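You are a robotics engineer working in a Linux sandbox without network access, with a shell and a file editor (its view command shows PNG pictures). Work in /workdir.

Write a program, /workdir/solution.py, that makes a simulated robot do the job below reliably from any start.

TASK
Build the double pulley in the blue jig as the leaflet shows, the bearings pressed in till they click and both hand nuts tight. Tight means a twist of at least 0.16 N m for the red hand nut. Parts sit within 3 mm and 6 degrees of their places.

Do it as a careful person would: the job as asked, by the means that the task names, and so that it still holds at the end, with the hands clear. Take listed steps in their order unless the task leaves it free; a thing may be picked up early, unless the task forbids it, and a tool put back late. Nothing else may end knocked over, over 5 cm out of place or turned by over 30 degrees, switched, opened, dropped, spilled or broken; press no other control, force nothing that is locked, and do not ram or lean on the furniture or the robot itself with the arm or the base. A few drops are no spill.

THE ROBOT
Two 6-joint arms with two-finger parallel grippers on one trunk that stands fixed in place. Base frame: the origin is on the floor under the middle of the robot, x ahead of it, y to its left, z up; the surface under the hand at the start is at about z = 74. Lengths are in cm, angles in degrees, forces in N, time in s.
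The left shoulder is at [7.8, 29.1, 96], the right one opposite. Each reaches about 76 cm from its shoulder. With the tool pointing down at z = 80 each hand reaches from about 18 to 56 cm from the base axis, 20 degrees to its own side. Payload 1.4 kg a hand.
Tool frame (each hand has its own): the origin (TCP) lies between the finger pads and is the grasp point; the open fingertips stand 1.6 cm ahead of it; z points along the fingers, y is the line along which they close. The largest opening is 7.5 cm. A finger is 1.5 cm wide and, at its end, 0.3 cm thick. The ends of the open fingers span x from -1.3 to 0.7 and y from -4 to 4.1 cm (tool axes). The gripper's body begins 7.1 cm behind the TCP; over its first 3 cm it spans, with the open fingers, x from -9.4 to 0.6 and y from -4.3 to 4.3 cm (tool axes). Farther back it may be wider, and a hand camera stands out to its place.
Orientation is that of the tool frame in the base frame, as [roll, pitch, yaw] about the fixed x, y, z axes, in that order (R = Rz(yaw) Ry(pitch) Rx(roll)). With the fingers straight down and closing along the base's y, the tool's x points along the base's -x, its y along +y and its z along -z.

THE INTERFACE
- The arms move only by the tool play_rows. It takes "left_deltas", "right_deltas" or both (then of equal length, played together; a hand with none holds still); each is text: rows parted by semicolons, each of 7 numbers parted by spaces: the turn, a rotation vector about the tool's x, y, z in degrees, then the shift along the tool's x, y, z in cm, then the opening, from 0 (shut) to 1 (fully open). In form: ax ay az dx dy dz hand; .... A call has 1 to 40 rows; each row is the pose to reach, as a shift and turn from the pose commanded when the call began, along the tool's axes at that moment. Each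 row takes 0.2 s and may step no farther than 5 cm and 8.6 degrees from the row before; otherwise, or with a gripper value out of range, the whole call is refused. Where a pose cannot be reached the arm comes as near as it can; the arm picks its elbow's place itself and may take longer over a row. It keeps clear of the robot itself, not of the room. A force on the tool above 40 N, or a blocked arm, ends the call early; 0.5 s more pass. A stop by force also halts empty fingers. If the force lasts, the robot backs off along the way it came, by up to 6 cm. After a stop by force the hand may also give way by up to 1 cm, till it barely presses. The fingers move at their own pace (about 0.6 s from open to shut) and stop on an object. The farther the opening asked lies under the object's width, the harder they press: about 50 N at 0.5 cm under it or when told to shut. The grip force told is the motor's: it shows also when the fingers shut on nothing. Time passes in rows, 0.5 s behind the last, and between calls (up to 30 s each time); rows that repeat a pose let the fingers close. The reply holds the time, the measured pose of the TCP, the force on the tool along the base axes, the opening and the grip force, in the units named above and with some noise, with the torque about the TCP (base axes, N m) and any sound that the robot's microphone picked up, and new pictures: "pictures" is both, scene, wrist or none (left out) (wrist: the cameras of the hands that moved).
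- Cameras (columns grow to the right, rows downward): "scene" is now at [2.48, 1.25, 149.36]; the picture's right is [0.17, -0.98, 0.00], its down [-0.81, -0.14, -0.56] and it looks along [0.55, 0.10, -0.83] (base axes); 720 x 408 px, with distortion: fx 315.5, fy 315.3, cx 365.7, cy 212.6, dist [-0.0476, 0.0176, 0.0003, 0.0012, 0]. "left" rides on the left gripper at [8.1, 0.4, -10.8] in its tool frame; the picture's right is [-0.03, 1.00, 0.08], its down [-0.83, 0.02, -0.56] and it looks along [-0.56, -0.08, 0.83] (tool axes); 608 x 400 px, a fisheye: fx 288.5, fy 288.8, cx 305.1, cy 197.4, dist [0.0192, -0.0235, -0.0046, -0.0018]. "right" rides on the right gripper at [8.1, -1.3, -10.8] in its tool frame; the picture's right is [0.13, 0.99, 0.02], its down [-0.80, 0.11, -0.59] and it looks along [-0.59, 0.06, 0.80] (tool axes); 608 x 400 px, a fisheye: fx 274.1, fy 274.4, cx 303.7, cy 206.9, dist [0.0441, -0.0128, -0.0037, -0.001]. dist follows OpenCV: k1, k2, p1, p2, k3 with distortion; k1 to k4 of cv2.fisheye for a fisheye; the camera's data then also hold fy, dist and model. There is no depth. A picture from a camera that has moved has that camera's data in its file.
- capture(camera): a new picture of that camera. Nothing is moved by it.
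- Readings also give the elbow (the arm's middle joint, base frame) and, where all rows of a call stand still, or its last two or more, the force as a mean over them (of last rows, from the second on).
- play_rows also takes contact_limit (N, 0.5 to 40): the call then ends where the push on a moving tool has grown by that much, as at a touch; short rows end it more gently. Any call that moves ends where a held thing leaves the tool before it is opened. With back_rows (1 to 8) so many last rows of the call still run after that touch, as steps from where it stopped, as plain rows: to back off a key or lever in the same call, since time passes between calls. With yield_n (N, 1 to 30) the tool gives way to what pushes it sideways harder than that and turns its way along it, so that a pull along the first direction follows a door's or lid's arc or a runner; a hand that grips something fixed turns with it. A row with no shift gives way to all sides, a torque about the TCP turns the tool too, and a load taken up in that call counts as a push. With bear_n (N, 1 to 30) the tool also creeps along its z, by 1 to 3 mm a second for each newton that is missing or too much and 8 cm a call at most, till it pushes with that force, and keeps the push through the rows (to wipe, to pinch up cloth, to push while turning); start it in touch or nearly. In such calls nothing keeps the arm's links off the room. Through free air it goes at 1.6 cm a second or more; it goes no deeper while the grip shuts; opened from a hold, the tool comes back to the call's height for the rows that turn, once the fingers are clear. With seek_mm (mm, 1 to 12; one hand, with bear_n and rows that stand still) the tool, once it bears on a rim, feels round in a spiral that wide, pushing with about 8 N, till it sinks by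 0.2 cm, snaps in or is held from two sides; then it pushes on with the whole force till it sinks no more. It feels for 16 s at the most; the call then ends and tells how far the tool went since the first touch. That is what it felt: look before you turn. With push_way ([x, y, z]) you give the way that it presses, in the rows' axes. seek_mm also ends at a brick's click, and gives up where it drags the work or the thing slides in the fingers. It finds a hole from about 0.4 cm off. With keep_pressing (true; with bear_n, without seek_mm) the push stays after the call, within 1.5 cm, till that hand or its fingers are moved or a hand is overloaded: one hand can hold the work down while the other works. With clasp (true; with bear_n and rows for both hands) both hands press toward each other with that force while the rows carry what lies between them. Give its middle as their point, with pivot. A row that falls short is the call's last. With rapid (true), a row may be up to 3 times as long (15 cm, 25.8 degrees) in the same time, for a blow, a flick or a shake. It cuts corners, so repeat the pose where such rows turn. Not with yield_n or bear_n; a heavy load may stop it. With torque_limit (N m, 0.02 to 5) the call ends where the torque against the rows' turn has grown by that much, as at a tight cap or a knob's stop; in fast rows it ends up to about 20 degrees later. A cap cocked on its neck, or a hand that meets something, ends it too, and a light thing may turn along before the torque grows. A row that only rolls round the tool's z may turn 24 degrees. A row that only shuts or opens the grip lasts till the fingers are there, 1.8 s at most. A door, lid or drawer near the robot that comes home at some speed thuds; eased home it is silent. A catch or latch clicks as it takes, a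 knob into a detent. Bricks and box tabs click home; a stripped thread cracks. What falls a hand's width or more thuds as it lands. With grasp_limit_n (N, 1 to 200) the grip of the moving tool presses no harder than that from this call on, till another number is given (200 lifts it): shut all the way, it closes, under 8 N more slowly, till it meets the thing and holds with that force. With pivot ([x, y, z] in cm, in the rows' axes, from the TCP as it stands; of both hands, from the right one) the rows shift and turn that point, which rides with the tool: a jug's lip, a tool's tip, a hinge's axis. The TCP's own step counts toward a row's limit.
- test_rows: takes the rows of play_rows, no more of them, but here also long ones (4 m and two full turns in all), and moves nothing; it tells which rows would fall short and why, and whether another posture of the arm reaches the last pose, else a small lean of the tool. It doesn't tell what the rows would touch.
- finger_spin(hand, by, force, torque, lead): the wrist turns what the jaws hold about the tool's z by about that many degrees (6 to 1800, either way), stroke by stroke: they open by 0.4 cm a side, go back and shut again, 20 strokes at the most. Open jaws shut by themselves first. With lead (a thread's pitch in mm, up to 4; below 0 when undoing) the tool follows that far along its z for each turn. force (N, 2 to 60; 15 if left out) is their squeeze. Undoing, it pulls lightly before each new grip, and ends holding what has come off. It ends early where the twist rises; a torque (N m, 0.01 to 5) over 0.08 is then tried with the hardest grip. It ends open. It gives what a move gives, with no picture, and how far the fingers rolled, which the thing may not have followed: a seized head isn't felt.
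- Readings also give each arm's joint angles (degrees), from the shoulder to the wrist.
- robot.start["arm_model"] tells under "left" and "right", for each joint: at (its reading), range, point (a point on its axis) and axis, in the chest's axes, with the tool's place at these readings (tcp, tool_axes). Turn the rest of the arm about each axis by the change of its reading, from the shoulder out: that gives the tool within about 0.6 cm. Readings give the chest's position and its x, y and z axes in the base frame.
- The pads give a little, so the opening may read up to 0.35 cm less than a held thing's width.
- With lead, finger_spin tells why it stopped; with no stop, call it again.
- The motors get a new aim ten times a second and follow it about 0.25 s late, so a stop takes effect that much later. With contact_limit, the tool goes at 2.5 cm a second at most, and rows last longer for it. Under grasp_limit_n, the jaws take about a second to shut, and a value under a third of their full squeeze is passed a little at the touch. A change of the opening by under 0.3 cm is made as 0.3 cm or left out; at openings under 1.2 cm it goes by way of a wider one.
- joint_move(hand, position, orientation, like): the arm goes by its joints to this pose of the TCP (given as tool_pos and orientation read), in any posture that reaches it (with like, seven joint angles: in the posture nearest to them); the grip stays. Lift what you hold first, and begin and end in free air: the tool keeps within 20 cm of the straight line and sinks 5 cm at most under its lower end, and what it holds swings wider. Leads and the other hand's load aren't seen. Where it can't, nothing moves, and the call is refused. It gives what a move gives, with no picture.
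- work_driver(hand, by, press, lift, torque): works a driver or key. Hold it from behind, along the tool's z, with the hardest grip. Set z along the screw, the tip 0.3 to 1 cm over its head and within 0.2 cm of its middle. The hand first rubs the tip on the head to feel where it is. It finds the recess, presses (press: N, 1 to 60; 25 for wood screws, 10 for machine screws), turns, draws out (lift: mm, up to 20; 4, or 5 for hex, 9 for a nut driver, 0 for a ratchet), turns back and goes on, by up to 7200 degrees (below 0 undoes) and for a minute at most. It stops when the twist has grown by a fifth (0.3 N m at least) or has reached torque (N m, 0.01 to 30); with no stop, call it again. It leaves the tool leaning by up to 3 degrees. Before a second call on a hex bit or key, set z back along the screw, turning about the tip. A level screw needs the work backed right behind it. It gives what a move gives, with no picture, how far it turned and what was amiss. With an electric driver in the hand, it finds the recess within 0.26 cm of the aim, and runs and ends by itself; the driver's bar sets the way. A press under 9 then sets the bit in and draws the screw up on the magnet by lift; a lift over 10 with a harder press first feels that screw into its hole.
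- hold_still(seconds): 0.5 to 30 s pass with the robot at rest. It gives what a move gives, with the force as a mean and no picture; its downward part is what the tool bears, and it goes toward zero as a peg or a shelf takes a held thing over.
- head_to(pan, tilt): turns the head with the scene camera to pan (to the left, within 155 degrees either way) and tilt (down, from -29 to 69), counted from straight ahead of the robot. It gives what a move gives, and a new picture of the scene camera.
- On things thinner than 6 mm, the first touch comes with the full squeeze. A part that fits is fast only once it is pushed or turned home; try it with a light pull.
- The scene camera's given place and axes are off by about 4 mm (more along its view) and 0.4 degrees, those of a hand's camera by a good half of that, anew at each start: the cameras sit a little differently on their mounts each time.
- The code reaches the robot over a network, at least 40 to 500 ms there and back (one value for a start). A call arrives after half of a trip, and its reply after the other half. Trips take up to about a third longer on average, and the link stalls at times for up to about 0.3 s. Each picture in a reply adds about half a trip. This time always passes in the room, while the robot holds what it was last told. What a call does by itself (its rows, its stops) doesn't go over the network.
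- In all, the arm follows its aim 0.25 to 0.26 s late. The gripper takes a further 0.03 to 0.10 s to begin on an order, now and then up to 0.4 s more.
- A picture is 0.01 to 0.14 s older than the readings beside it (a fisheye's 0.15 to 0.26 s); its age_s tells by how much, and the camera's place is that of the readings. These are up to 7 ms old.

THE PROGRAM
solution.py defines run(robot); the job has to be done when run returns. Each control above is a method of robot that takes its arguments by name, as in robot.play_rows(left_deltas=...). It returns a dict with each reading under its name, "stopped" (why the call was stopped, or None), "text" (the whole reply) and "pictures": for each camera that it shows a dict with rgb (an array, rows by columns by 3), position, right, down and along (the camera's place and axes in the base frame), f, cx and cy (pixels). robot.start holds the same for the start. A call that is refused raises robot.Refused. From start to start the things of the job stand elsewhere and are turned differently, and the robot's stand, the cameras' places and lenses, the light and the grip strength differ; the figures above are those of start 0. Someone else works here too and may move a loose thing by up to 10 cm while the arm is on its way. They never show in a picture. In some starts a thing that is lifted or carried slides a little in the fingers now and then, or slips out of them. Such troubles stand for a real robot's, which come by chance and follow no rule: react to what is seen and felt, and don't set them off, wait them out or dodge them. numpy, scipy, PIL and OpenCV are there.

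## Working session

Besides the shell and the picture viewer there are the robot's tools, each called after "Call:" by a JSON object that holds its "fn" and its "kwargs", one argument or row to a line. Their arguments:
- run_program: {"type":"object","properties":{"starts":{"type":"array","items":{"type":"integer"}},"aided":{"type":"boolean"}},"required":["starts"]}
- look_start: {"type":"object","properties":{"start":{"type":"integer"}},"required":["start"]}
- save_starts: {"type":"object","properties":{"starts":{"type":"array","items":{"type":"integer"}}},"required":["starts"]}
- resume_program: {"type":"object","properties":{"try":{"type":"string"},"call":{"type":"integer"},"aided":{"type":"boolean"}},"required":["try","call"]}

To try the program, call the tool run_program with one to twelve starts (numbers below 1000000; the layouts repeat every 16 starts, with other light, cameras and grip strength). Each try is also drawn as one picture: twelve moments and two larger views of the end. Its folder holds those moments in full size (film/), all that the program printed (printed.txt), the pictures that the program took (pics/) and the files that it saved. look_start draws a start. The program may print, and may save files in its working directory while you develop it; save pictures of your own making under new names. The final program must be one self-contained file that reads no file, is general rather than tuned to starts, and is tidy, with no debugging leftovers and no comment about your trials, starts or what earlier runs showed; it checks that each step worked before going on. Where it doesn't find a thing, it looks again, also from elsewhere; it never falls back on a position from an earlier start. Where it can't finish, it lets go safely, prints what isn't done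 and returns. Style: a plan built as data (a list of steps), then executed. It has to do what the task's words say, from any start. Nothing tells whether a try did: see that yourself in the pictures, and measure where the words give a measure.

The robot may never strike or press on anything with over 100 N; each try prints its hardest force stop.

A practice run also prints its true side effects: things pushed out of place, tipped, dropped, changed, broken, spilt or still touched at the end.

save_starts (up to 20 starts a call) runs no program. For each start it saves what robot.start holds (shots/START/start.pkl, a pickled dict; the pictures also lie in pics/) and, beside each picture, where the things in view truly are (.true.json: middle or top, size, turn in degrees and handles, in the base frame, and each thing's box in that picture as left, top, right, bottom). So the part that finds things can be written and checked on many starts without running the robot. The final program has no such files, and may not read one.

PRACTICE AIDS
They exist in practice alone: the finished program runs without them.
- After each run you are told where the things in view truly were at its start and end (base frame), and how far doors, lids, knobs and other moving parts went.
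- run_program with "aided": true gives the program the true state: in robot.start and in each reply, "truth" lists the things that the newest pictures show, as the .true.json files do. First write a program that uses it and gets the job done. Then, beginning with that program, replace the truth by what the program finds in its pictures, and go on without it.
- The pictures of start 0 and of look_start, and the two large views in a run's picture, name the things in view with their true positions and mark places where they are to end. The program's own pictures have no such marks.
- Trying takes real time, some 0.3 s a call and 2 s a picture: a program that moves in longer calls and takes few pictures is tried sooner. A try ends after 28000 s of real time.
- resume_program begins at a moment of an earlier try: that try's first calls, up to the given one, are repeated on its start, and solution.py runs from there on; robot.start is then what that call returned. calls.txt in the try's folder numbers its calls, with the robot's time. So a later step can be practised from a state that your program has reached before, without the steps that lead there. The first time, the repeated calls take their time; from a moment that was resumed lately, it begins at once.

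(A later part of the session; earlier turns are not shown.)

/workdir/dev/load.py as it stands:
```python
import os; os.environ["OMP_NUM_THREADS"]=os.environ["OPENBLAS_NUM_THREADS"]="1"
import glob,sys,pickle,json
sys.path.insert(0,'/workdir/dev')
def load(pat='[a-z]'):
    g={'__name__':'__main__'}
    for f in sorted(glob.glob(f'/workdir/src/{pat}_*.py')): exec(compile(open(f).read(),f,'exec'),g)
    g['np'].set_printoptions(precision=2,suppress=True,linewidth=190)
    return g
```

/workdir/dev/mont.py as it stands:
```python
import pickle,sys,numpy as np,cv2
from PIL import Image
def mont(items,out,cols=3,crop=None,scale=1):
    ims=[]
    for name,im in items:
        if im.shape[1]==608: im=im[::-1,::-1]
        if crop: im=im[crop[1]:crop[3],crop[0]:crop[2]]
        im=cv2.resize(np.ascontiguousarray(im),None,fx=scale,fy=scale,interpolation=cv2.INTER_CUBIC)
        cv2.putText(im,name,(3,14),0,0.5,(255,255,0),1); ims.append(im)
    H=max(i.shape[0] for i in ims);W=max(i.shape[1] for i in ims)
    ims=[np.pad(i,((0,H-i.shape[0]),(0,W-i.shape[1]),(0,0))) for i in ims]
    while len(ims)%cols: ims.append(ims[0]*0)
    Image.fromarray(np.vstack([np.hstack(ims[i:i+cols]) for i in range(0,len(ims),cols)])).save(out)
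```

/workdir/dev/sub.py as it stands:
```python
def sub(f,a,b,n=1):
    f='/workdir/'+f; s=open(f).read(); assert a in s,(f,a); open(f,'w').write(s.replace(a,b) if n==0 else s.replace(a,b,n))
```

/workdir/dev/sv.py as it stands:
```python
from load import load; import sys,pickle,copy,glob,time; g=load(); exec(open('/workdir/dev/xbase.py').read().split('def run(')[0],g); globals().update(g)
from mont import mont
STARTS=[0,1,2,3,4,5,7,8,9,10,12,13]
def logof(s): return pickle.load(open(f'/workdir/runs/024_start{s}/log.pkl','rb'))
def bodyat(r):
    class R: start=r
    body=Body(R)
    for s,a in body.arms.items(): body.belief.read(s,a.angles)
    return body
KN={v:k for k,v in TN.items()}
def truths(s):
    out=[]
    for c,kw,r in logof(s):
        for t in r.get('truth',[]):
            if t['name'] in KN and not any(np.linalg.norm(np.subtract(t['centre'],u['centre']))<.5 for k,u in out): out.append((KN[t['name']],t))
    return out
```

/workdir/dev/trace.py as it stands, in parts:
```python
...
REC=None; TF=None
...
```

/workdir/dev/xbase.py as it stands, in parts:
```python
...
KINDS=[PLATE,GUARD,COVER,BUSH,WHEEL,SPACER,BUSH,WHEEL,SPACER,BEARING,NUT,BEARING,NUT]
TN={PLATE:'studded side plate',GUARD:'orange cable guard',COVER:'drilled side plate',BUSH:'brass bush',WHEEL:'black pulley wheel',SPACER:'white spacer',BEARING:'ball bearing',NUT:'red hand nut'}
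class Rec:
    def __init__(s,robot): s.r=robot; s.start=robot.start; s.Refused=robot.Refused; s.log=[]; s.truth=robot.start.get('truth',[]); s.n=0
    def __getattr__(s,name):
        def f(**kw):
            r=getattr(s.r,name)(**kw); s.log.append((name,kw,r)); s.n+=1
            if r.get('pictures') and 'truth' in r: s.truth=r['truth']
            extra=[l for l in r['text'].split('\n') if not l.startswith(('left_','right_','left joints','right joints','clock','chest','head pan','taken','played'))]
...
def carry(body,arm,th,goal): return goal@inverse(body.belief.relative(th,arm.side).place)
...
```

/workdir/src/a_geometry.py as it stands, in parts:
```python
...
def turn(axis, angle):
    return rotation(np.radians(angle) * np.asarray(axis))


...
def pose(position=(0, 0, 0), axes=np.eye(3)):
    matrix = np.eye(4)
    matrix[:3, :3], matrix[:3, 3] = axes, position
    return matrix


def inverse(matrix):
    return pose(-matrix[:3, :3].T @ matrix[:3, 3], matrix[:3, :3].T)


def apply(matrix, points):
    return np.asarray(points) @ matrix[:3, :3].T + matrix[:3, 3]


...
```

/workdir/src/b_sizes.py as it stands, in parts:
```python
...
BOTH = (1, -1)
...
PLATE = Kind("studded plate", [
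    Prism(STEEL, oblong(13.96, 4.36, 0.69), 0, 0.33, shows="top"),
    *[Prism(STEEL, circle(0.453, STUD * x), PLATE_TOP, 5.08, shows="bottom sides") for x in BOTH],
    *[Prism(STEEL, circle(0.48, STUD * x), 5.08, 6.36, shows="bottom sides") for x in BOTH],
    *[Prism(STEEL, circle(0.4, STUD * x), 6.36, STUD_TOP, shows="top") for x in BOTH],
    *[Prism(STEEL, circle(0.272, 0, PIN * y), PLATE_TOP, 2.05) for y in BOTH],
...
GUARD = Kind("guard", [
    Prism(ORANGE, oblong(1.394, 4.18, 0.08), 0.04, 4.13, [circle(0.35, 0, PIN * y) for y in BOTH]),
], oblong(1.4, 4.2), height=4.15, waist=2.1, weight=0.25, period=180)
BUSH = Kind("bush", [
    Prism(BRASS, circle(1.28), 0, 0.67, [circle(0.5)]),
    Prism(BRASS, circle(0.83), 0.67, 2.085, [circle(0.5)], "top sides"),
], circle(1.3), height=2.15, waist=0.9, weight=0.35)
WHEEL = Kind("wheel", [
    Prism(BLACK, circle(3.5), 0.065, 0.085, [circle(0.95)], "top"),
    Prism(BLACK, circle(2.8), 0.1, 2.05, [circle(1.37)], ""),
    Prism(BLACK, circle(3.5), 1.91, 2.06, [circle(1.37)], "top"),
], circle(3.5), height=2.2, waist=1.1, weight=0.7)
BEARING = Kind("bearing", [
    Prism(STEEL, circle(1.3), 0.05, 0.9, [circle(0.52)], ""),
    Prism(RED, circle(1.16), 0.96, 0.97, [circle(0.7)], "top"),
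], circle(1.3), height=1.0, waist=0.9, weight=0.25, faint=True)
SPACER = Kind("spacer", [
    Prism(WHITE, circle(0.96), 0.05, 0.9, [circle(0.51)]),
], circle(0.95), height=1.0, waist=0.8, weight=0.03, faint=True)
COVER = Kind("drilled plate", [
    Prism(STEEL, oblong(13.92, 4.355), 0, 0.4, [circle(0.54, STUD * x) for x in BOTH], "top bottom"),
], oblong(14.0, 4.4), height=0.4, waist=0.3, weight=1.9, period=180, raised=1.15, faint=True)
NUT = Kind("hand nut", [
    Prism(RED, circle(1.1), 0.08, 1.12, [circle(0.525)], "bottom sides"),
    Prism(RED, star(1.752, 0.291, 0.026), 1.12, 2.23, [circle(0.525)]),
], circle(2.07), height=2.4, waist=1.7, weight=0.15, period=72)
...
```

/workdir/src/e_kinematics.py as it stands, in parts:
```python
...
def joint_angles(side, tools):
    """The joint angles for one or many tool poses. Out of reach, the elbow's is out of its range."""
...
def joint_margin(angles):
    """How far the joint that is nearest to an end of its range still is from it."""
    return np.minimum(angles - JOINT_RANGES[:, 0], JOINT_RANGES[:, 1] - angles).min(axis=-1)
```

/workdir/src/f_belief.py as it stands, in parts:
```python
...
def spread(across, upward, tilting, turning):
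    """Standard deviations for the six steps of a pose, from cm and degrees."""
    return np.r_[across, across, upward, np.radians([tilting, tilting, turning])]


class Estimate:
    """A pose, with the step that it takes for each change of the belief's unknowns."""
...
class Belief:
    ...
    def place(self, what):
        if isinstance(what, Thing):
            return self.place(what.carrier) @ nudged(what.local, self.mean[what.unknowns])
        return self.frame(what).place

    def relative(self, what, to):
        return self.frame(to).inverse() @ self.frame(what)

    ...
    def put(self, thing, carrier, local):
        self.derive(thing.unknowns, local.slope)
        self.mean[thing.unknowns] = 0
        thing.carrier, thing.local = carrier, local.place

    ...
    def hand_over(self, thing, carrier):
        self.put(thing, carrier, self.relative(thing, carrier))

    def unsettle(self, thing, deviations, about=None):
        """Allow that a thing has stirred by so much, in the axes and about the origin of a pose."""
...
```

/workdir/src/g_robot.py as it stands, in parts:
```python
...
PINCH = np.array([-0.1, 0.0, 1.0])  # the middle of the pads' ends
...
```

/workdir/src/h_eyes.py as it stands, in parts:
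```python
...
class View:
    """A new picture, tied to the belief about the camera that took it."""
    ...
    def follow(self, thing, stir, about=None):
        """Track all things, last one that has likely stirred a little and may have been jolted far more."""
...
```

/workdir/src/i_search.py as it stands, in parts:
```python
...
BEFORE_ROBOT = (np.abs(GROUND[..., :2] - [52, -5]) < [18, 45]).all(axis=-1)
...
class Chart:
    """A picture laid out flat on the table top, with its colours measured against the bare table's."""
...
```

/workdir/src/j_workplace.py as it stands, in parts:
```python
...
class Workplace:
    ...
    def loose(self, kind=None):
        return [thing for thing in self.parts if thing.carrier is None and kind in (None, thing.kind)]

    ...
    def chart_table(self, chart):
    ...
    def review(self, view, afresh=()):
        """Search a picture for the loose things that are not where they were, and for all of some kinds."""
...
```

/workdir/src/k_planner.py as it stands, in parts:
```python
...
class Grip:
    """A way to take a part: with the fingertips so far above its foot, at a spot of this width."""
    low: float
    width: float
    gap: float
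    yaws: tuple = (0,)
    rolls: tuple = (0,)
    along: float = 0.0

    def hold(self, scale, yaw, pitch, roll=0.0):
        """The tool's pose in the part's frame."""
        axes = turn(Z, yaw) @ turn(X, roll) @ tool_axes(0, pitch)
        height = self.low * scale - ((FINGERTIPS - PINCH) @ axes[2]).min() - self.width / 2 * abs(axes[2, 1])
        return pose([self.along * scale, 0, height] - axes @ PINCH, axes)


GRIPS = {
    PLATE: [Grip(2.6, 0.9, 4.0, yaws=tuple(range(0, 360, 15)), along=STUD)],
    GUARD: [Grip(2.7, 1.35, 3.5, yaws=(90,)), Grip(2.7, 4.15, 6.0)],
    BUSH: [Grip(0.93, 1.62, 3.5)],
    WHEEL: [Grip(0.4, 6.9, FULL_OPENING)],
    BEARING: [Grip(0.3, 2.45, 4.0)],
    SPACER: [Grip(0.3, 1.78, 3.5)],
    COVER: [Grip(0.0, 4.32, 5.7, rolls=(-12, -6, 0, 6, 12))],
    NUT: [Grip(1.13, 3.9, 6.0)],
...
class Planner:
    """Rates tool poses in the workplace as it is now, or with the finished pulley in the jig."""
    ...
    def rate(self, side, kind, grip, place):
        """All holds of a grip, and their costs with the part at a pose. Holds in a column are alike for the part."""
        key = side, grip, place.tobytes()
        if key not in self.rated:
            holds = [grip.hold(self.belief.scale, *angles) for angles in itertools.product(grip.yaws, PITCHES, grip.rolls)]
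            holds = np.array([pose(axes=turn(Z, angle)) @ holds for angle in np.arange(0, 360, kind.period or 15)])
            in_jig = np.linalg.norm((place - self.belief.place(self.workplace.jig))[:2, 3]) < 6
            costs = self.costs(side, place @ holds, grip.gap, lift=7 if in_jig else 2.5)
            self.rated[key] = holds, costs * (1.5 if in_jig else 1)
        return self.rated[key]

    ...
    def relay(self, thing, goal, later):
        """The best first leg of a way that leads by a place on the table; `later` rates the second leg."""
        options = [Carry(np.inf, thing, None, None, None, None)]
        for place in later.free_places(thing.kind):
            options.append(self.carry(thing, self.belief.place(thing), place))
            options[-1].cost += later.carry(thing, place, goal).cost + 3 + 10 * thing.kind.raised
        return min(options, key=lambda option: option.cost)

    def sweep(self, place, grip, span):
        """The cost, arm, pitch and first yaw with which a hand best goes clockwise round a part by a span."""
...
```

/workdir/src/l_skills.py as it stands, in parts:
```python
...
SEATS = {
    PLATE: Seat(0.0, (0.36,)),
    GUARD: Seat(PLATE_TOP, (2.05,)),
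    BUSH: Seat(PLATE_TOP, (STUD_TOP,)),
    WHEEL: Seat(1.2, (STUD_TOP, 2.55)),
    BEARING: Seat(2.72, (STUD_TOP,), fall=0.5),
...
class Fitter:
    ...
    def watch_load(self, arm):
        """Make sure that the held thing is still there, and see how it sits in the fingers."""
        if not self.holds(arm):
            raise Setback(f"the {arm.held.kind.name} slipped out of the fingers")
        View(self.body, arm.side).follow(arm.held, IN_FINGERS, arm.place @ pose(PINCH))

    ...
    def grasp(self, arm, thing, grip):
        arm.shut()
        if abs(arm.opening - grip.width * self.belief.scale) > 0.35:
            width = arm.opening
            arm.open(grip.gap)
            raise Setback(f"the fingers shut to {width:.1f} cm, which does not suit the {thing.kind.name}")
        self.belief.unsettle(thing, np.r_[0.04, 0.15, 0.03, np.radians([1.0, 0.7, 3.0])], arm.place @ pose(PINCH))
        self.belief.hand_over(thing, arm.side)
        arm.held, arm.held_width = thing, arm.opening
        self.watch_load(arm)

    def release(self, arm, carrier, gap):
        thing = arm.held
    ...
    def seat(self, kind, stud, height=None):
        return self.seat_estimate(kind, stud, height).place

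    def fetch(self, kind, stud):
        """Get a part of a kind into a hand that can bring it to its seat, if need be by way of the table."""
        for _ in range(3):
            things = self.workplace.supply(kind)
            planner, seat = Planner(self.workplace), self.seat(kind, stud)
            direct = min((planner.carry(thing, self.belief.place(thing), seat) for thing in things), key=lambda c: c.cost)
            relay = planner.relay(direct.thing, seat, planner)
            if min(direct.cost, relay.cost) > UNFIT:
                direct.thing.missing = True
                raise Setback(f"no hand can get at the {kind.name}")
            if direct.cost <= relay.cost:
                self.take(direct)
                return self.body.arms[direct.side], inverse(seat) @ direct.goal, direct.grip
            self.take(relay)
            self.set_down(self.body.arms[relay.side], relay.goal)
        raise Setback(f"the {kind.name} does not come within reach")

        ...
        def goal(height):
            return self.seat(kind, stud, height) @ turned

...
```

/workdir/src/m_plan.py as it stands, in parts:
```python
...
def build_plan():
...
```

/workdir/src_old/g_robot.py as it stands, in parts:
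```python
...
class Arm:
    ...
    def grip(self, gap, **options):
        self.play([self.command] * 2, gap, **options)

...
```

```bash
        self.belief.put(thing, None, self.belief.frame(None).inverse() @ self.seat_estimate(kind, stud)
                        @ Estimate(pose(axes=turn(Z, heading(self.belief.relative(thing, self.base).place[:3, 0])))))
        self.belief.unsettle(thing, spread(0.1, 0.2, 1.5, 1.5))
        arm.rise()
        self.confirm(arm, thing, stud)

    def offset(self, thing, goal):
        return difference(self.belief.place(thing), goal)

    def enter(self, arm, goal, mouth):
        """Lower the held thing past a height at which it has to find a pin or a rim."""
        thing = arm.held
        for attempt in range(5):
            for _ in range(3):
                arm.glide(goal(mouth + 0.6) @ inverse(arm.load))
                self.watch_base(arm)
                if np.abs(self.offset(thing, goal(mouth))[:2]).max() < 0.25:
                    break
            arm.glide(goal(mouth - 0.45) @ inverse(arm.load), stride=0.15)
            self.watch_base(arm)
            if self.offset(thing, goal(mouth))[2] > -0.22:
                arm.rub(goal(mouth) @ inverse(arm.load), push=1.5, radius=0.35 + 0.05 * attempt,
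                        twist=min(12 / thing.kind.reach, 5) if thing.kind.period == 180 else 0)
                self.watch_base(arm)
            if self.offset(thing, goal(mouth))[2] <= -0.22 and np.abs(self.offset(thing, goal(mouth))[:2]).max() < 0.6:
                return
        raise Setback(f"the {thing.kind.name} does not go on")

    def watch_base(self, arm):
        """Look at the held thing and at the studded plate, which has some play in the jig."""
        if self.base.kind is PLATE:
            self.belief.unsettle(self.base, spread(0.04, 0, 0, 0.3))
        self.watch_load(arm)

    def slide_down(self, arm, goal, height):
        for push in (0, 2.0, 4.0):
            if push:
                arm.rub(goal(height) @ inverse(arm.load), push, radius=0.15, twist=0, turns=2)
            else:
                arm.glide(goal(height) @ inverse(arm.load), stride=0.3)
            self.watch_base(arm)
            if self.offset(arm.held, goal(height))[2] < 0.35:
                return
        raise Setback(f"the {arm.held.kind.name} sticks on its way down")

    def confirm(self, arm, thing, stud):
        """See that a thing has come to lie on its seat, and count it as part of the pulley."""
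        if self.base.kind is PLATE:
            self.belief.unsettle(self.base, spread(0.06, 0, 0, 0.4))
        shown = self.watch(arm, thing, spread(0.03, 0.05, 0.4, 0.5)).shows(thing)
        seated = self.seat_estimate(thing.kind, stud).inverse() @ self.belief.frame(thing)
        if not shown or np.abs(seated.place[:3, 3]).max() > 0.27 or tilt(seated.place) > 16 / thing.kind.reach:
            thing.missing = not shown
            raise Setback(f"the {thing.kind.name} does not lie on its seat")
        errors = np.r_[seated.place[:3, 3], np.cross(Z, seated.place[:3, 2])[:2]]
        noise = spread(0.2 if thing.kind is PLATE else 0.05, 0.1 if thing.kind is NUT else 0.04, 0.4, 0)[:5]
        self.belief.learn(seated.slope[:5] / noise[:, None], -errors / noise)
        self.belief.hand_over(thing, self.base)
        self.fitted[thing.kind, stud] = thing

    # Pressing the bearings in.

    def press(self, stud):
        """Push a bearing down, with a fingertip on either side of the stud, until it clicks."""
        bearing, tip = self.fitted[BEARING, stud], FINGERTIPS[0] - 0.15 * X
        _, side, pitch, yaw = Planner(self.workplace).sweep(self.belief.place(bearing), ON_BEARING, 0)
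        arm, axes, clicks = self.body.use(side), tool_axes(yaw, pitch), self.body.clicks

        def over(height):
            top = self.seat(BEARING, stud, SEATS[BEARING].height + BEARING.height)[:3, 3]
            return pose(top + height * Z - axes @ tip, axes)

        arm.travel(over(0), 2.8)
        self.watch(arm, self.base)
        for _ in range(4):
            arm.glide(over(0.6), stride=0.7)
            self.watch(arm, self.base)
            if np.abs(difference(arm.place, over(0))[:2]).max() < 0.15:
                break
        arm.gap = ON_BEARING.gap
        arm.glide(over(0), stride=0.15)
        angles, force, stopped = arm.angles, 0, None
        while force < 32 and self.body.clicks == clicks and not stopped:
            stopped = arm.play_angles([angles + arm.strain(angles, -(force + more) * Z, tip) for more in (1.3, 2.7, 4)])
            force += 4
        arm.play_angles([angles + arm.strain(angles, -less * Z, tip) for less in np.linspace(0 if stopped else force, 0, 8)[1:]])
        self.belief.unsettle(bearing, spread(0.02, 0.08, 0.5, 0))
        arm.open(2.8)
        arm.rise()
        if self.body.clicks == clicks:
            raise Setback("the bearing did not click")

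    # Screwing the nuts down.

    def tighten(self, stud):
        nut, grip = self.fitted[NUT, stud], GRIPS[NUT][0]
        planner, place = Planner(self.workplace), self.belief.place(nut)
        span = 144 if planner.sweep(place, grip, 144)[0] < planner.sweep(place, grip, 72)[0] + 4 else 72
        _, side, pitch, first = planner.sweep(place, grip, span)
        arm, snug = self.body.use(side), False

        def hold(yaw):
            return pose(self.belief.place(nut)[:3, 3]) @ grip.hold(self.belief.scale, yaw, pitch)

        def aligned():
            return first - 28 + wrapped(heading(self.belief.place(nut)[:3, 0]) - first + 28, NUT.period)

        arm.travel(hold(aligned()), grip.gap)
        for _ in range(3600 // span):
            self.watch(arm, nut, spread(0.01, 0.03, 0.1, 1.5))
            for _ in range(3):
                arm.glide(hold(aligned()))
                if np.abs(difference(arm.place, hold(aligned()))[:3]).max() < 0.25:
                    break
            yaw = aligned()
            arm.shut()
            if abs(arm.opening - grip.width * self.belief.scale) > 0.35:
                raise Setback("the fingers missed the hand nut")
            before = arm.place
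            stopped = arm.orbit(hold(yaw), self.belief.place(nut)[:3, 3], max(first - span - yaw, -38 if snug else -span),
                                rate=1 if snug else 4, push=1.5, torque_limit=0.4 if snug else 0.2)
            twist = abs(arm.sensed("moment")[2])
            by = np.degrees(difference(arm.place, before)[5])
            self.belief.put(nut, self.base, self.belief.relative(nut, self.base) @ Estimate(pose(by / 2400 * Z, turn(Z, by))))
            self.belief.unsettle(self.base, spread(0.06, 0, 0, 0.5))
            arm.open(grip.gap)
            if snug and twist > 0.3 and self.belief.relative(nut, self.base).place[2, 3] < (NUT_HOME + 0.2) * self.belief.scale:
                arm.rise()
                return
            snug = bool(stopped)
            arm.orbit(hold(yaw + by), self.belief.place(nut)[:3, 3], aligned() - yaw - by, rate=7)
        raise Setback("the hand nut does not get tight")

    # Ending.

    def let_go(self):
        """Leave both hands empty and clear of everything."""
        for arm in self.body.arms.values():
            if self.holds(arm):
                planner = Planner(self.workplace)
                places = np.array([place @ pose(axes=turn(Z, yaw)) for place in planner.free_places(arm.held.kind)
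                                   for yaw in np.arange(0, 360, arm.held.kind.period or 30)])
                costs = [planner.costs(arm.side, place @ inverse(arm.load), arm.held_width + 2, 2.5) for place in places]
                self.set_down(arm, places[np.argmin(costs)])
            elif arm.held:
                thing = self.release(arm, None, 3.0)
                self.belief.lay(thing, pose(self.belief.place(thing)[:3, 3] * [1, 1, 0]))
                thing.missing = True
            elif not arm.gap:
                arm.open(arm.opening + 2)
            arm.rise()

    def withdraw(self):
        for arm in self.body.arms.values():
            arm.park()


E
cat > src/m_plan.py <<'E'
# --------------------------------------------------------------------------------------
# The plan, in the leaflet's order.
# --------------------------------------------------------------------------------------

TRIES = 7


@dataclass
class Step:
    text: str
    action: object
    arguments: tuple = ()


def build_plan():
    def on_both_studs(text, action, *arguments):
        return [Step(text.format(name), action, (*arguments, stud)) for name, stud in (("first", 1), ("second", -1))]

    return [
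        Step("find the jig and the parts", Fitter.survey),
        Step("bring out the parts that lie behind the jig", Fitter.gather),
        Step("lay the studded plate in the jig", Fitter.fit, (PLATE, 0)),
        Step("stand the guard on its pins", Fitter.fit, (GUARD, 0)),
        *on_both_studs("put the {} bush on", Fitter.fit, BUSH),
        *on_both_studs("put the {} wheel on", Fitter.fit, WHEEL),
        *on_both_studs("put the {} bearing on", Fitter.fit, BEARING),
        *on_both_studs("press the {} bearing in till it clicks", Fitter.press),
        *on_both_studs("put the {} spacer on", Fitter.fit, SPACER),
        Step("lay the drilled plate on", Fitter.fit, (COVER, 0)),
        *on_both_studs("put the {} hand nut on", Fitter.fit, NUT),
        *on_both_studs("tighten the {} hand nut", Fitter.tighten),
        Step("take the hands away", Fitter.withdraw),
    ]


def carry_out(fitter, step):
    """Try a step until it works, beginning each try with empty hands. Returns whether it did."""
    for _ in range(TRIES):
        try:
            fitter.let_go()
            step.action(fitter, *step.arguments)
            return True
        except Setback as setback:
            print(f"To {step.text}: {setback}.")
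    return False


def run(robot):
    fitter, plan = Fitter(robot), build_plan()
    for index, step in enumerate(plan):
        if not carry_out(fitter, step):
            carry_out(fitter, plan[-1])
            print("Not done:", "; ".join(left.text for left in plan[index:-1] or plan[-1:]) + ".")
            return
    print("The pulley is built.")
E
cd dev; python - <<'E'
from sub import sub
sub('src/a_geometry.py','import itertools\n','import itertools\nimport re\n')
sub('src/b_sizes.py','''        return np.linalg.norm(self.outline, axis=1).max()
''','''        return np.linalg.norm(self.outline, axis=1).max()

    @property
    def corners(self):
        return np.array([[*point, level] for point in self.outline for level in (0, self.height)])
''')
sub('src/b_sizes.py','= 1.9, 0.4, 6.45','= 1.93, 0.4, 6.45')
f='src/i_search.py'
sub(f,'view.solids(without=[thing for thing in self.belief.things if thing.missing])','view.solids([thing for thing in self.belief.things if not thing.missing]) + view.gripper()')
sub(f,'[self.view.solid(thing)]','self.view.solids([thing])',0)
sub('src/f_belief.py','''        return self.frame(what).place

''','''        if isinstance(what, Thing):
            return self.place(what.carrier) @ nudged(what.local, self.mean[what.unknowns])
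        return self.frame(what).place

''')
E
cat > trace.py <<'E'


# ---- dev tracing ----
import pickle,time,sys,functools,os
np.set_printoptions(legacy='1.25',linewidth=220,formatter={'float':lambda v:f'{v:.2f}'})
class Rec:
    def __init__(s,robot): s.r=robot; s.start=robot.start; s.Refused=robot.Refused; s.log=[]; s.n=0; s.views={}
    def __getattr__(s,name):
        def f(**kw):
            try: r=getattr(s.r,name)(**kw)
            except s.Refused as e: s.log.append((name,kw,str(e))); raise
            s.n+=1; s.log.append((name,kw,{**r,'pictures':{c:{k:v for k,v in p.items() if k!='rgb'} for c,p in (r.get('pictures') or {}).items()}}))
            extra=[l for l in r['text'].split('\n') if not l.startswith(('left_','right_','left joints','right joints','clock','chest','head pan','taken','played'))]
            if extra or r.get('stopped'): T('   >>',name,r.get('stopped'),extra)
            return r
        return f
REC=None; TF=None
def T(*a): print(REC.n,*a,file=TF,flush=True)
def nm(t): return t.kind.name.split()[0][:4]+str(t.unknowns.start//6-11)
def _wrap(cls,name,before=None,after=None):
    old=getattr(cls,name)
    @functools.wraps(old)
    def f(self,*a,**k):
        if before: before(self,*a,**k)
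        r=old(self,*a,**k)
        if after: after(r,self,*a,**k)
        return r
    setattr(cls,name,f)
def _keep(v): REC.views[REC.n]=(v.camera,[(t.kind.name,v.solids([t])[0][1],v.seen.get(t) and v.seen[t].quality) for t in v.belief.known()],v.arm and (inverse(v.eye().place)@v.arm.place,v.arm.opening,v.belief.scale))
def _follow(r,v,t,*a,**k):
    _keep(v); b=v.belief; s=v.seen.get(t); f=sys._getframe(2); who=[]
    while f and len(who)<1:
        if not f.f_code.co_name.startswith(('watch','f')) or f.f_code.co_name in('fit',): who.append(f.f_code.co_name)
        f=f.f_back
    base=FIT.base; P=b.relative(t,base if t is not base else FIT.workplace.jig).place; H=b.relative(t,v.camera).place; A=v.arm.place; d=apply(A,PINCH)-b.place(t)[:3,3]; fw=unit(np.cross(A[:3,1],Z))
    T(f"  {who[0][:8]:8s} {v.camera[0]} {nm(t)}",f"q{s.quality:.2f}/{s.surprise:.1f}/{s.count}" if s else 'UNSEEN','' if v.shows(t) else 'NO',f"base{P[:3,3]/b.scale} y{heading(P[:3,0]):.1f} t{tilt(P):.1f} pinch{np.array([d@fw,d@A[:3,1],d[2]])} op{v.arm.opening:.2f} F{v.arm.sensed('wrist_force')[2]:.0f}",*[f'!{nm(o)}:{x.quality:.2f}/{x.surprise:.0f}' for o,x in v.seen.items() if x and o is not t and not v.shows(o) and x.count>30])
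_wrap(View,'follow',after=_follow)
_wrap(Workplace,'review',after=lambda r,w,v,*a,**k:(_keep(v),any(t.missing for t in w.parts) and T('  missing',[nm(t) for t in w.parts if t.missing])))
_wrap(Chart,'find',after=lambda r,c,t:t.missing or c.view.camera=='scene' and REC.n<6 or T('  found',nm(t),c.belief.place(t)[:3,3]))
def _take(f,c):
    A=f.belief.place(c.thing)@c.hold; B=c.goal@c.hold
    T(f" take {nm(c.thing)} {c.side} cost {c.cost:.1f} pitch {np.degrees(np.arcsin(-A[2,0])):.0f} roll {np.degrees(np.arcsin(A[2,1])):.0f} at {A[:2,3]} q",f.belief.angles_for(c.side,A).round().astype(int),f"to {B[:2,3]}",f.belief.angles_for(c.side,B).round().astype(int))
_wrap(Fitter,'take',before=_take)
_wrap(Planner,'sweep',after=lambda r,*a:T('  sweep',a[-1],r))
_wrap(Arm,'orbit',after=lambda r,a,s,x,by,**k:k.get('push') and T(f"  orbit {by:.0f} {r and 'STOP'} M{a.sensed('moment')} F{a.sensed('wrist_force')} op{a.opening}"))
_co=carry_out
def carry_out(fitter,step):
    global FIT; FIT=fitter; T('STEP',step.text,f'cpu {time.process_time():.0f} scale {fitter.belief.scale:.3f}'); return _co(fitter,step)
_wrap(Setback,'__init__',before=lambda s,m:T('SETBACK',m))
_run=run
def run(robot):
    global REC,TF
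    REC=Rec(robot); TF=open('trace.txt','w')
    try: _run(REC)
    finally: pickle.dump((REC.log,REC.views,{**robot.start,'pictures':{}}),open('log.pkl','wb'))
E
cat > build.sh <<'E'
#!/bin/bash
# build.sh [final]
cd /workdir; cat src/[a-z]_*.py > solution.py; [ "$1" = final ] || cat dev/trace.py >> solution.py; python -m py_compile solution.py && wc -l solution.py
E
chmod +x build.sh; ./build.sh; python -m pyflakes ../solution.py 2>&1 | head
```

```text
1874 solution.py
python3.13: No module named pyflakes
```

```bash
cd /workdir/dev && cat > dry.py <<'E'
from sv import *
for s in [int(a) for a in sys.argv[1:]] or STARTS:
    r=logof(s)[2][2]; t0=time.time()
    class R:
        start=r; Refused=KeyError
        def capture(camera): return r
    f=Fitter(R); w=f.workplace; b=f.belief; v=View(f.body,'scene'); w.chart_table(Chart(v,BEFORE_ROBOT)); w.review(v); out=[]
    def show(c,tag=''):
        A=b.place(c.thing)@c.hold; out.append(f"{tag}{c.thing.kind.name[:2]}{c.side[0].upper()}{np.degrees(np.arcsin(-A[2,0])):.0f}:{c.cost:.0f}"+(f'>{c.goal[0,3]:.0f},{c.goal[1,3]:.0f}' if tag else ''))
        b.put(c.thing,None,Estimate(inverse(b.place(None))@c.goal))
    for t in w.loose():
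        if t.missing or t.kind is PLATE: continue
        now,later=Planner(w),Planner(w,True); p=b.place(t)
        if later.carry(t,p,p).cost>now.carry(t,p,p).cost+12: show(now.relay(t,f.seat(t.kind,0),later),'G')
    for st in build_plan():
        if st.action is not Fitter.fit: continue
        kind,stud=st.arguments
        for i in range(3):
            ts=[t for t in w.loose(kind) if not t.missing]
            if not ts: out.append('MISS'+kind.name[:2]); break
            P=Planner(w); seat=f.seat(kind,stud); d=min((P.carry(t,b.place(t),seat) for t in ts),key=lambda c:c.cost); rl=P.relay(d.thing,seat,P)
            if d.cost<=rl.cost: show(d); b.hand_over(d.thing,f.base); f.fitted[kind,stud]=d.thing; break
            show(rl,'*')
    P=Planner(w); print(s,f'{time.time()-t0:.0f}s',*out,'|',*[f'{x[0]:.0f}{x[1][0]}{x[2]}' for stud in BOTH for sp in (144,72) for x in [P.sweep(f.seat(NUT,stud),GRIPS[NUT][0],sp)]])
E
sed -i "s/exec(open('\/workdir\/dev\/xbase.py').read().split('def run(')\[0\],g)/exec(open('\/workdir\/dev\/xbase.py').read().split('class Rec')[0],g)/" sv.py
python dry.py 0 1 2 3 4 5 > o0 2>&1 & python dry.py 7 8 9 10 12 13 >o1 2>&1; wait; cat o0 o1
```

```text
0 14s stL15:0 guL15:0 buL15:0 buL20:0 whL20:1 whR35:3 beL30:39 MISSbe spL15:0 spL20:0 drL35:4 haL15:0 haR40:4 | 1l15 0l15 2l30 0l20
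1 17s GguL35:60>43,-4 stL40:4 guL25:2 buL20:0 buR25:1 whL20:1 whR30:2 beL30:38 beR30:38 spL20:0 spR30:1 *drR35:26>38,-7 drL25:3 haL20:1 haL30:3 | 2l30 0l20 370r30 1r30
2 15s GbeR30:95>49,-28 stL20:0 guL25:1 buR30:2 buR20:0 whL20:1 whR20:1 beL30:39 beR30:39 spL20:0 spR20:0 drR30:6 haL25:1 haR25:1 | 3l30 0l20 3r30 0r20
3 16s stR40:4 guR30:2 buR25:1 *buL15:3>32,2 buR15:0 whR25:1 whR20:1 beR30:39 beR35:39 spR25:1 spR20:0 *drR29:69>48,-36 drR20:3 haR30:2 *haL15:3>38,-7 haR20:0 | 271r30 1r25 1r25 0r15
4 13s stR15:0 guR15:0 buR15:0 buR30:1 whR15:1 whR40:6 beR30:39 beR30:39 spR15:0 spR20:0 drR15:2 haR15:0 haR25:2 | 1r15 0r15 1r15 0r15
5 15s stR35:3 guR30:2 buR15:0 buR15:0 whR20:0 *whL15:3>38,0 whR15:0 beR30:37 beR40:39 spR20:0 spR15:0 drR15:1 haR20:0 haR15:0 | 1r25 0r20 1r15 0r15
7 14s stL25:1 guL35:4 buL20:0 buR25:1 whL20:1 whL30:2 beL30:38 beL30:38 spL20:0 spR30:1 drR45:11 haL25:1 haR30:2 | 2l30 0l20 375r30 1r30
8 14s GspL25:103>32,23 stL30:2 guL20:1 buL15:0 buL25:1 whL20:0 whR30:2 beL30:36 MISSbe spL20:0 spL25:1 drR45:8 haL25:1 haL30:2 | 1l25 0l20 262l30 1l25
9 14s stL15:0 guL20:1 buL15:0 buR35:3 whL15:1 whR35:3 beL35:40 MISSbe spL15:0 spL30:2 drR50:12 haL20:0 haL25:1 | 1l20 0l15 25l30 0l25
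10 15s GbeR35:111>36,-20 stR50:11 guR20:0 buR25:1 buR35:3 whR25:1 *whL25:4>46,-5 whR15:0 beR30:38 beR30:42 spR30:1 *spL15:3>38,0 spR15:0 drR30:2 haR25:1 haR20:0 | 132r30 1r25 1r20 0r15
12 16s stL20:0 guL30:2 buR20:0 MISSbu whL20:0 whL45:7 beR30:37 beL35:37 spL20:0 spR15:0 drR15:5 haL25:1 haR15:0 | 2l30 0l20 1r15 0r15
13 16s GwhL40:13>40,11 stL20:1 guL25:1 buL20:0 buL25:1 whL20:1 whL40:5 beL30:39 beR40:40 spL20:0 spL25:1 *drR40:21>40,14 drL25:3 haL25:1 haL30:2 | 2l30 0l20 266l30 1l30
```

```bash
cd /workdir/dev && python - <<'E'
from sv import *
G=GRIPS[COVER][0]
for name,P in (('l3',pose([64.2,-33.1,74.6+1.15],turn(Z,95))),('l3low',pose([64.2,-33.1,73.1+1.15],turn(Z,95))),('l1',pose([63.6,-17.7,74.5],turn(Z,129)))):
  print(name)
  for mis in (0,10,20):
    out=[]
    for roll in (0,6,12,15):
        best=max((min(joint_angles('right',P@G.hold(1,y+m,p,r))[2],99)-99*(joint_margin(joint_angles('right',P@G.hold(1,y+m,p,r))+[0,0,30,0,0,0])<3),p,y+m,r) for y in (0,180) for m in (mis,-mis) for p in range(-20,55,5) for r in (roll,-roll))
        out.append(f"roll{best[3]} p{best[1]} y{best[2]} {joint_angles('right',P@G.hold(1,best[2],best[1],best[3])).round().astype(int)}")
    print('  mis',mis,*out)
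E
```

```text
l3
  mis 0 roll0 p35 y180 [  3  85  -6 100  35  88] roll6 p30 y180 [ 2 85  7 81 30 86] roll12 p30 y180 [ 2 74 37 56 29 86] roll15 p25 y180 [ 0 68 48 46 24 85]
  mis 10 roll0 p50 y190 [ 7 87  8 76 49 78] roll6 p50 y190 [ 7 76 37 52 49 78] roll12 p50 y190 [ 7 68 55 36 48 78] roll15 p50 y190 [ 7 65 62 29 47 78]
  mis 20 roll0 p50 y200 [ 7 72 46 42 47 63] roll6 p50 y200 [ 7 65 60 29 45 64] roll12 p50 y200 [ 6 61 71 17 43 64] roll15 p50 y200 [ 6 60 75 12 42 65]
l3low
  mis 0 roll0 p35 y180 [ 3 86 -5 98 35 88] roll6 p30 y180 [ 2 86  7 79 30 86] roll12 p30 y180 [ 2 75 38 53 29 86] roll15 p25 y180 [ 0 70 49 44 24 85]
  mis 10 roll0 p50 y190 [ 7 89  9 74 49 78] roll6 p50 y190 [ 7 77 38 50 49 78] roll12 p50 y190 [ 7 70 55 34 48 78] roll15 p45 y190 [ 5 66 62 29 42 78]
  mis 20 roll0 p50 y200 [ 7 73 47 40 47 63] roll6 p50 y200 [ 7 67 60 27 45 64] roll12 p50 y200 [ 6 63 71 15 43 64] roll15 p50 y200 [ 6 62 75 10 42 65]
l1
  mis 0 roll0 p50 y180 [22 77 38 46 47 65] roll6 p50 y180 [22 69 55 31 45 65] roll12 p50 y180 [21 65 66 19 43 66] roll15 p50 y180 [21 63 71 13 43 66]
  mis 10 roll0 p50 y190 [21 67 60 25 43 51] roll6 p50 y190 [21 63 69 14 40 52] roll12 p50 y190 [20 60 77  5 37 53] roll15 p50 y190 [19 59 81  0 36 54]
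  mis 20 roll0 p50 y200 [20 62 72 10 37 39] roll6 p50 y200 [19 59 79  2 33 41] roll12 p50 y200 [18 57 84 -6 29 43] roll15 p50 y200 [17 57 87 -9 28 44]
```

```bash
cd /workdir/dev && python - <<'E'
from sub import sub
f='src/k_planner.py'
sub(f,'''    along: float = 0.0
''','''    along: float = 0.0
    surcharge: float = 0.0
''')
sub(f,'COVER: [Grip(0.0, 4.32, 5.7, rolls=(-12, -6, 0, 6, 12))]','COVER: [Grip(0.0, 4.32, 5.7, rolls=(-8, 0, 8)), Grip(0.0, 4.4, 6.2, yaws=(-15, 15), rolls=(-10, 0, 10), surcharge=10)]')
sub(f,'Grip(2.7, 4.15, 6.0)]','Grip(2.7, 4.15, 6.0, surcharge=1)]')
sub(f,'costs * (1.5 if in_jig else 1)','costs * (1.5 if in_jig else 1) + grip.surcharge / 2')
sub(f,'''options[-1].cost += later.carry(thing, place, goal).cost + 3 + 10 * thing.kind.raised''','''options[-1].cost += max(self.carry(thing, place, goal).cost, later.carry(thing, place, place).cost / 2)
            options[-1].cost += 4 + 10 * thing.kind.raised''')
sub(f,"`later` rates the second leg","`later` rates taking it up again")
f='src/l_skills.py'
sub(f,'planner, seat = Planner(self.workplace), self.seat(kind, stud)','planner, seat = Planner(self.workplace), self.seat(kind, stud, SEATS[kind].height + SEATS[kind].fall)')
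sub(f,'''        self.belief.unsettle(thing, np.r_[0.04, 0.15, 0.03, np.radians([1.0, 0.7, 3.0])], arm.place @ pose(PINCH))
        self.belief.hand_over(thing, arm.side)
        arm.held, arm.held_width = thing, arm.opening
        self.watch_load(arm)
''','''        self.belief.hand_over(thing, arm.side)
        arm.held, arm.held_width, pinch = thing, arm.opening, pose(apply(arm.place, PINCH))
        self.belief.unsettle(thing, spread(0.12, 0.02, 0.7, 3.0), pinch)
        View(self.body, arm.side).follow(thing, spread(0.03, 0.01, 0.3, 1.2), pinch)
''')
sub(f,'max(first - span - yaw, -38 if snug else -span)','max(first - span - yaw - 10, -38) if snug else first - span - yaw')
sub('dev/dry.py','seat=f.seat(kind,stud);','seat=f.seat(kind,stud,SEATS[kind].height+SEATS[kind].fall);')
sub('dev/dry.py','w.review(v);','w.rest=b.relative(w.parts[2],None).place;')
E
python dry.py 0 1 2 3 4 5 > o0 2>&1 & python dry.py 7 8 9 10 12 13 >o1 2>&1; wait; cat o0 o1; ./build.sh
```

```text
0 14s stL15:0 guL15:0 buL15:0 buL20:0 whL20:1 whR35:3 beL20:2 MISSbe spL15:0 spL20:0 drL35:4 haL15:0 haR40:4 | 1l15 0l15 2l30 0l20
1 19s GguL35:8>42,30 stL40:4 guL25:1 buL20:0 buR25:1 whL20:1 whR30:2 beL20:2 beR30:3 spL20:0 spR30:2 *drR40:33>42,-18 drL35:3 haL20:1 haL30:3 | 2l30 0l20 370r30 1r30
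2 16s GbeR30:6>34,-12 stL20:0 guL25:1 buR30:2 buR20:0 whL20:1 whR20:1 beL20:2 beL30:3 spL20:0 spR20:0 drR30:6 haL25:1 haR25:1 | 3l30 0l20 3r30 0r20
3 15s stR40:4 guR30:2 buR25:1 buR40:4 whR25:1 whR20:1 beR25:2 beR35:4 spR25:1 spR20:0 drR25:51 haR30:2 *haL15:4>38,-7 haR20:0 | 271r30 1r25 1r25 0r15
4 13s stR15:0 guR15:0 buR15:0 buR30:1 whR15:1 whR40:6 beR15:2 beR20:2 spR15:0 spR20:0 drR15:2 haR15:0 haR25:2 | 1r15 0r15 1r15 0r15
5 15s stR35:3 guR30:3 buR15:0 buR15:0 whR20:0 *whL15:4>38,0 whR15:0 beR20:2 beR40:6 spR20:0 spR15:0 drR15:1 haR20:0 haR15:0 | 1r25 0r20 1r15 0r15
7 15s stL25:1 guL35:4 buL20:0 buR25:1 whL20:1 whL30:2 beL20:2 beL30:3 spL20:0 spR30:2 drR50:14 haL25:1 haR30:2 | 2l30 0l20 375r30 1r30
8 15s GspL25:6>32,23 stL30:2 guL20:1 buL15:0 buL25:1 whL20:0 whR30:2 beL20:2 MISSbe spL20:0 spL25:1 drR45:8 haL25:1 haL30:2 | 1l25 0l20 262l30 1l25
9 14s stL15:0 guL20:1 buL15:0 buR35:3 whL15:1 whR35:3 beL35:5 MISSbe spL15:0 spL30:2 drR50:15 haL20:0 haL25:1 | 1l20 0l15 25l30 0l25
10 15s GbeR35:6>42,6 stR50:11 guR20:0 buR25:1 buR35:3 whR25:1 *whL25:5>44,-2 whR15:0 beR25:2 MISSbe spR30:2 *spL15:4>38,0 spR15:0 drR30:2 haR25:1 haR20:0 | 213r30 1r25 1r20 0r15
12 16s stL20:0 guL30:2 buR20:0 MISSbu whL20:0 whL45:7 beL20:2 beR15:2 spL20:0 spR15:0 drR25:7 haL25:1 haR15:0 | 2l30 0l20 1r15 0r15
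13 17s GwhL40:9>40,11 stL20:1 guL25:1 buL20:0 buL25:1 whL20:1 whL40:5 beL20:2 beR40:6 spL20:0 spL25:1 *drR40:23>40,14 drL20:4 haL25:1 haL30:2 | 2l30 0l20 266l30 1l30
1876 solution.py
```

```bash
cd /workdir/dev && python - <<'E'
from sub import sub
sub('src/k_planner.py','costs * (1.5 if in_jig else 1) + grip.surcharge / 2','costs * (2 if in_jig else 1) + grip.surcharge / 2')
sub('src/k_planner.py','4 + 10 * thing.kind.raised','4 + 5 * thing.kind.raised')
f='dev/trace.py'
sub(f,"def _follow(",'''TN={PLATE:'studded side plate',GUARD:'orange cable guard',COVER:'drilled side plate',BUSH:'brass bush',WHEEL:'black pulley wheel',SPACER:'white spacer',BEARING:'ball bearing',NUT:'red hand nut'}
def _true(b,t):
    c=apply(b.place(t),[0,0,t.kind.height/2*b.scale]); ts=[u for u in REC.log[-1][2].get('truth',[]) if u['name']==TN.get(t.kind)]
    if not ts: return ''
    u=min(ts,key=lambda u:np.linalg.norm(c-u['centre'])); d=c-u['centre']
    return f"TRUE d[{d[0]:.1f} {d[1]:.1f} {d[2]:.1f}] t{u.get('tilt')}"
def _follow(''')
sub(f,'''[2]:.0f}",*[''','''[2]:.0f}",_true(b,t),*[''')
E
./build.sh
```

```text
1882 solution.py
```

Call:
{"fn": "run_program", "kwargs": {
  "starts": [4,6],
  "aided": true
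}}

```text
start 4: the program ran to its end; ended at 765 s after 410 calls; force stops 0; side effects: none; picture: runs/025_start4/film.png
truly, at the start (base frame, cm): studded side plate middle [57.5, -10.4, 77.8], turned -157.0 degrees; orange cable guard middle [28.6, -48.7, 76.6], turned -94.0 degrees; drilled side plate middle [44.6, -58.3, 76.1], turned 61.0 degrees; brass bush middle [41.5, -26.6, 75.6], turned 88.0 degrees; black pulley wheel middle [70.6, -26.1, 75.7], turned -55.0 degrees; white spacer middle [42.9, -19.9, 75.1], turned -172.0 degrees; brass bush middle [61.2, -49.7, 75.6], turned 160.0 degrees; black pulley wheel middle [35.8, -45.3, 75.7], turned 123.0 degrees; white spacer middle [47.4, -64.3, 75.1], turned 46.0 degrees; ball bearing middle [49.3, 2.1, 75.1], turned -145.0 degrees; red hand nut middle [30.9, -38.1, 75.8], turned -118.0 degrees; ball bearing middle [41.8, -37.3, 75.1], turned -121.0 degrees; red hand nut middle [62.3, -36.2, 75.8], turned -101.0 degrees; plate rest middle [44.2, -58.4, 75.2], turned -99.0 degrees
truly, at the end (base frame, cm): studded side plate middle [50.7, -38.0, 79.7], turned -122.0 degrees; orange cable guard middle [50.6, -38.0, 79.0], turned -122.0 degrees; drilled side plate middle [44.6, -58.3, 76.1], turned 61.0 degrees; brass bush middle [53.0, -34.2, 78.0], turned 77.0 degrees; black pulley wheel middle [48.2, -42.0, 78.8], turned -40.0 degrees; white spacer middle [42.9, -19.9, 75.1], turned -172.0 degrees; black pulley wheel middle [53.0, -34.2, 78.8], turned 180.0 degrees; white spacer middle [47.4, -64.3, 75.1], turned 46.0 degrees; ball bearing middle [53.1, -34.2, 80.2], turned 162.0 degrees; red hand nut middle [30.9, -38.1, 75.8], turned -118.0 degrees; ball bearing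 middle [42.6, -11.9, 75.1], turned -66.0 degrees; red hand nut middle [62.3, -36.2, 75.8], turned -101.0 degrees; plate rest middle [44.2, -58.4, 75.2], turned -99.0 degrees
To put the second bush on: the bush does not show between the fingers.
To put the first bearing on: the bearing sticks on its way down.
To put the first bearing on: the bearing sticks on its way down.
To put the first bearing on: the bearing does not lie on its seat.
To put the first bearing on: the bearing sticks on its way down.
To put the first bearing on: the bearing sticks on its way down.
To put the first bearing on: the bearing sticks on its way down.
To put the first bearing on: the bearing sticks on its way down.
Not done: put the first bearing on; put the second bearing on; press the first bearing in till it clicks; press the second bearing in till it clicks; put the first spacer on; put the second spacer on; lay the drilled plate on; put the first hand nut on; put the second hand nut on; tighten the first hand nut; tighten the second hand nut.

start 6: the program ran to its end; ended at 3374 s after 1465 calls; force stops 0; side effects: none; picture: runs/025_start6/film.png
truly, at the start (base frame, cm): studded side plate middle [54.4, 37.4, 76.4], turned -11.0 degrees; orange cable guard middle [33.5, 27.5, 75.3], turned -29.0 degrees; drilled side plate middle [51.9, -21.8, 74.6], turned -65.0 degrees; brass bush middle [46.6, 24.8, 74.3], turned -55.0 degrees; black pulley wheel middle [37.9, 35.9, 74.3], turned -4.0 degrees; white spacer middle [45.1, 19.1, 73.7], turned 48.0 degrees; brass bush middle [31.6, 13.5, 74.3], turned 45.0 degrees; black pulley wheel middle [39.2, -21.2, 74.3], turned 107.0 degrees; white spacer middle [36.8, -9.8, 73.7], turned -110.0 degrees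; ball bearing middle [53.0, 8.4, 73.7], turned -149.0 degrees; red hand nut middle [32.4, -31.1, 74.4], turned -173.0 degrees; ball bearing middle [30.9, 8.7, 73.7], turned -105.0 degrees; red hand nut middle [33.0, 0.2, 74.4], turned 67.0 degrees; plate rest middle [52.2, -22.1, 73.8], turned -92.0 degrees
truly, at the end (base frame, cm): studded side plate middle [45.6, 4.7, 78.3], turned -89.0 degrees; orange cable guard middle [45.7, 4.7, 77.6], turned -89.0 degrees; drilled side plate middle [45.6, 4.7, 79.9], turned 91.0 degrees; black pulley wheel middle [45.6, 9.2, 77.4], turned -70.0 degrees; black pulley wheel middle [45.7, 0.3, 77.4], turned 157.0 degrees; red hand nut middle [45.6, 0.2, 82.2], turned -154.0 degrees; red hand nut middle [45.5, 9.0, 81.3], turned -107.0 degrees; yellow weight plate middle [31.6, 85.9, 76.9], turned 1.0 degrees
To tighten the first hand nut: the hand nut does not get tight.
To tighten the first hand nut: the hand nut does not get tight.
To tighten the first hand nut: the hand nut does not get tight.
To tighten the first hand nut: the hand nut does not get tight.
To tighten the first hand nut: the hand nut does not get tight.
To tighten the first hand nut: the hand nut does not get tight.
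To tighten the first hand nut: the hand nut does not get tight.
Not done: tighten the first hand nut; tighten the second hand nut.
```

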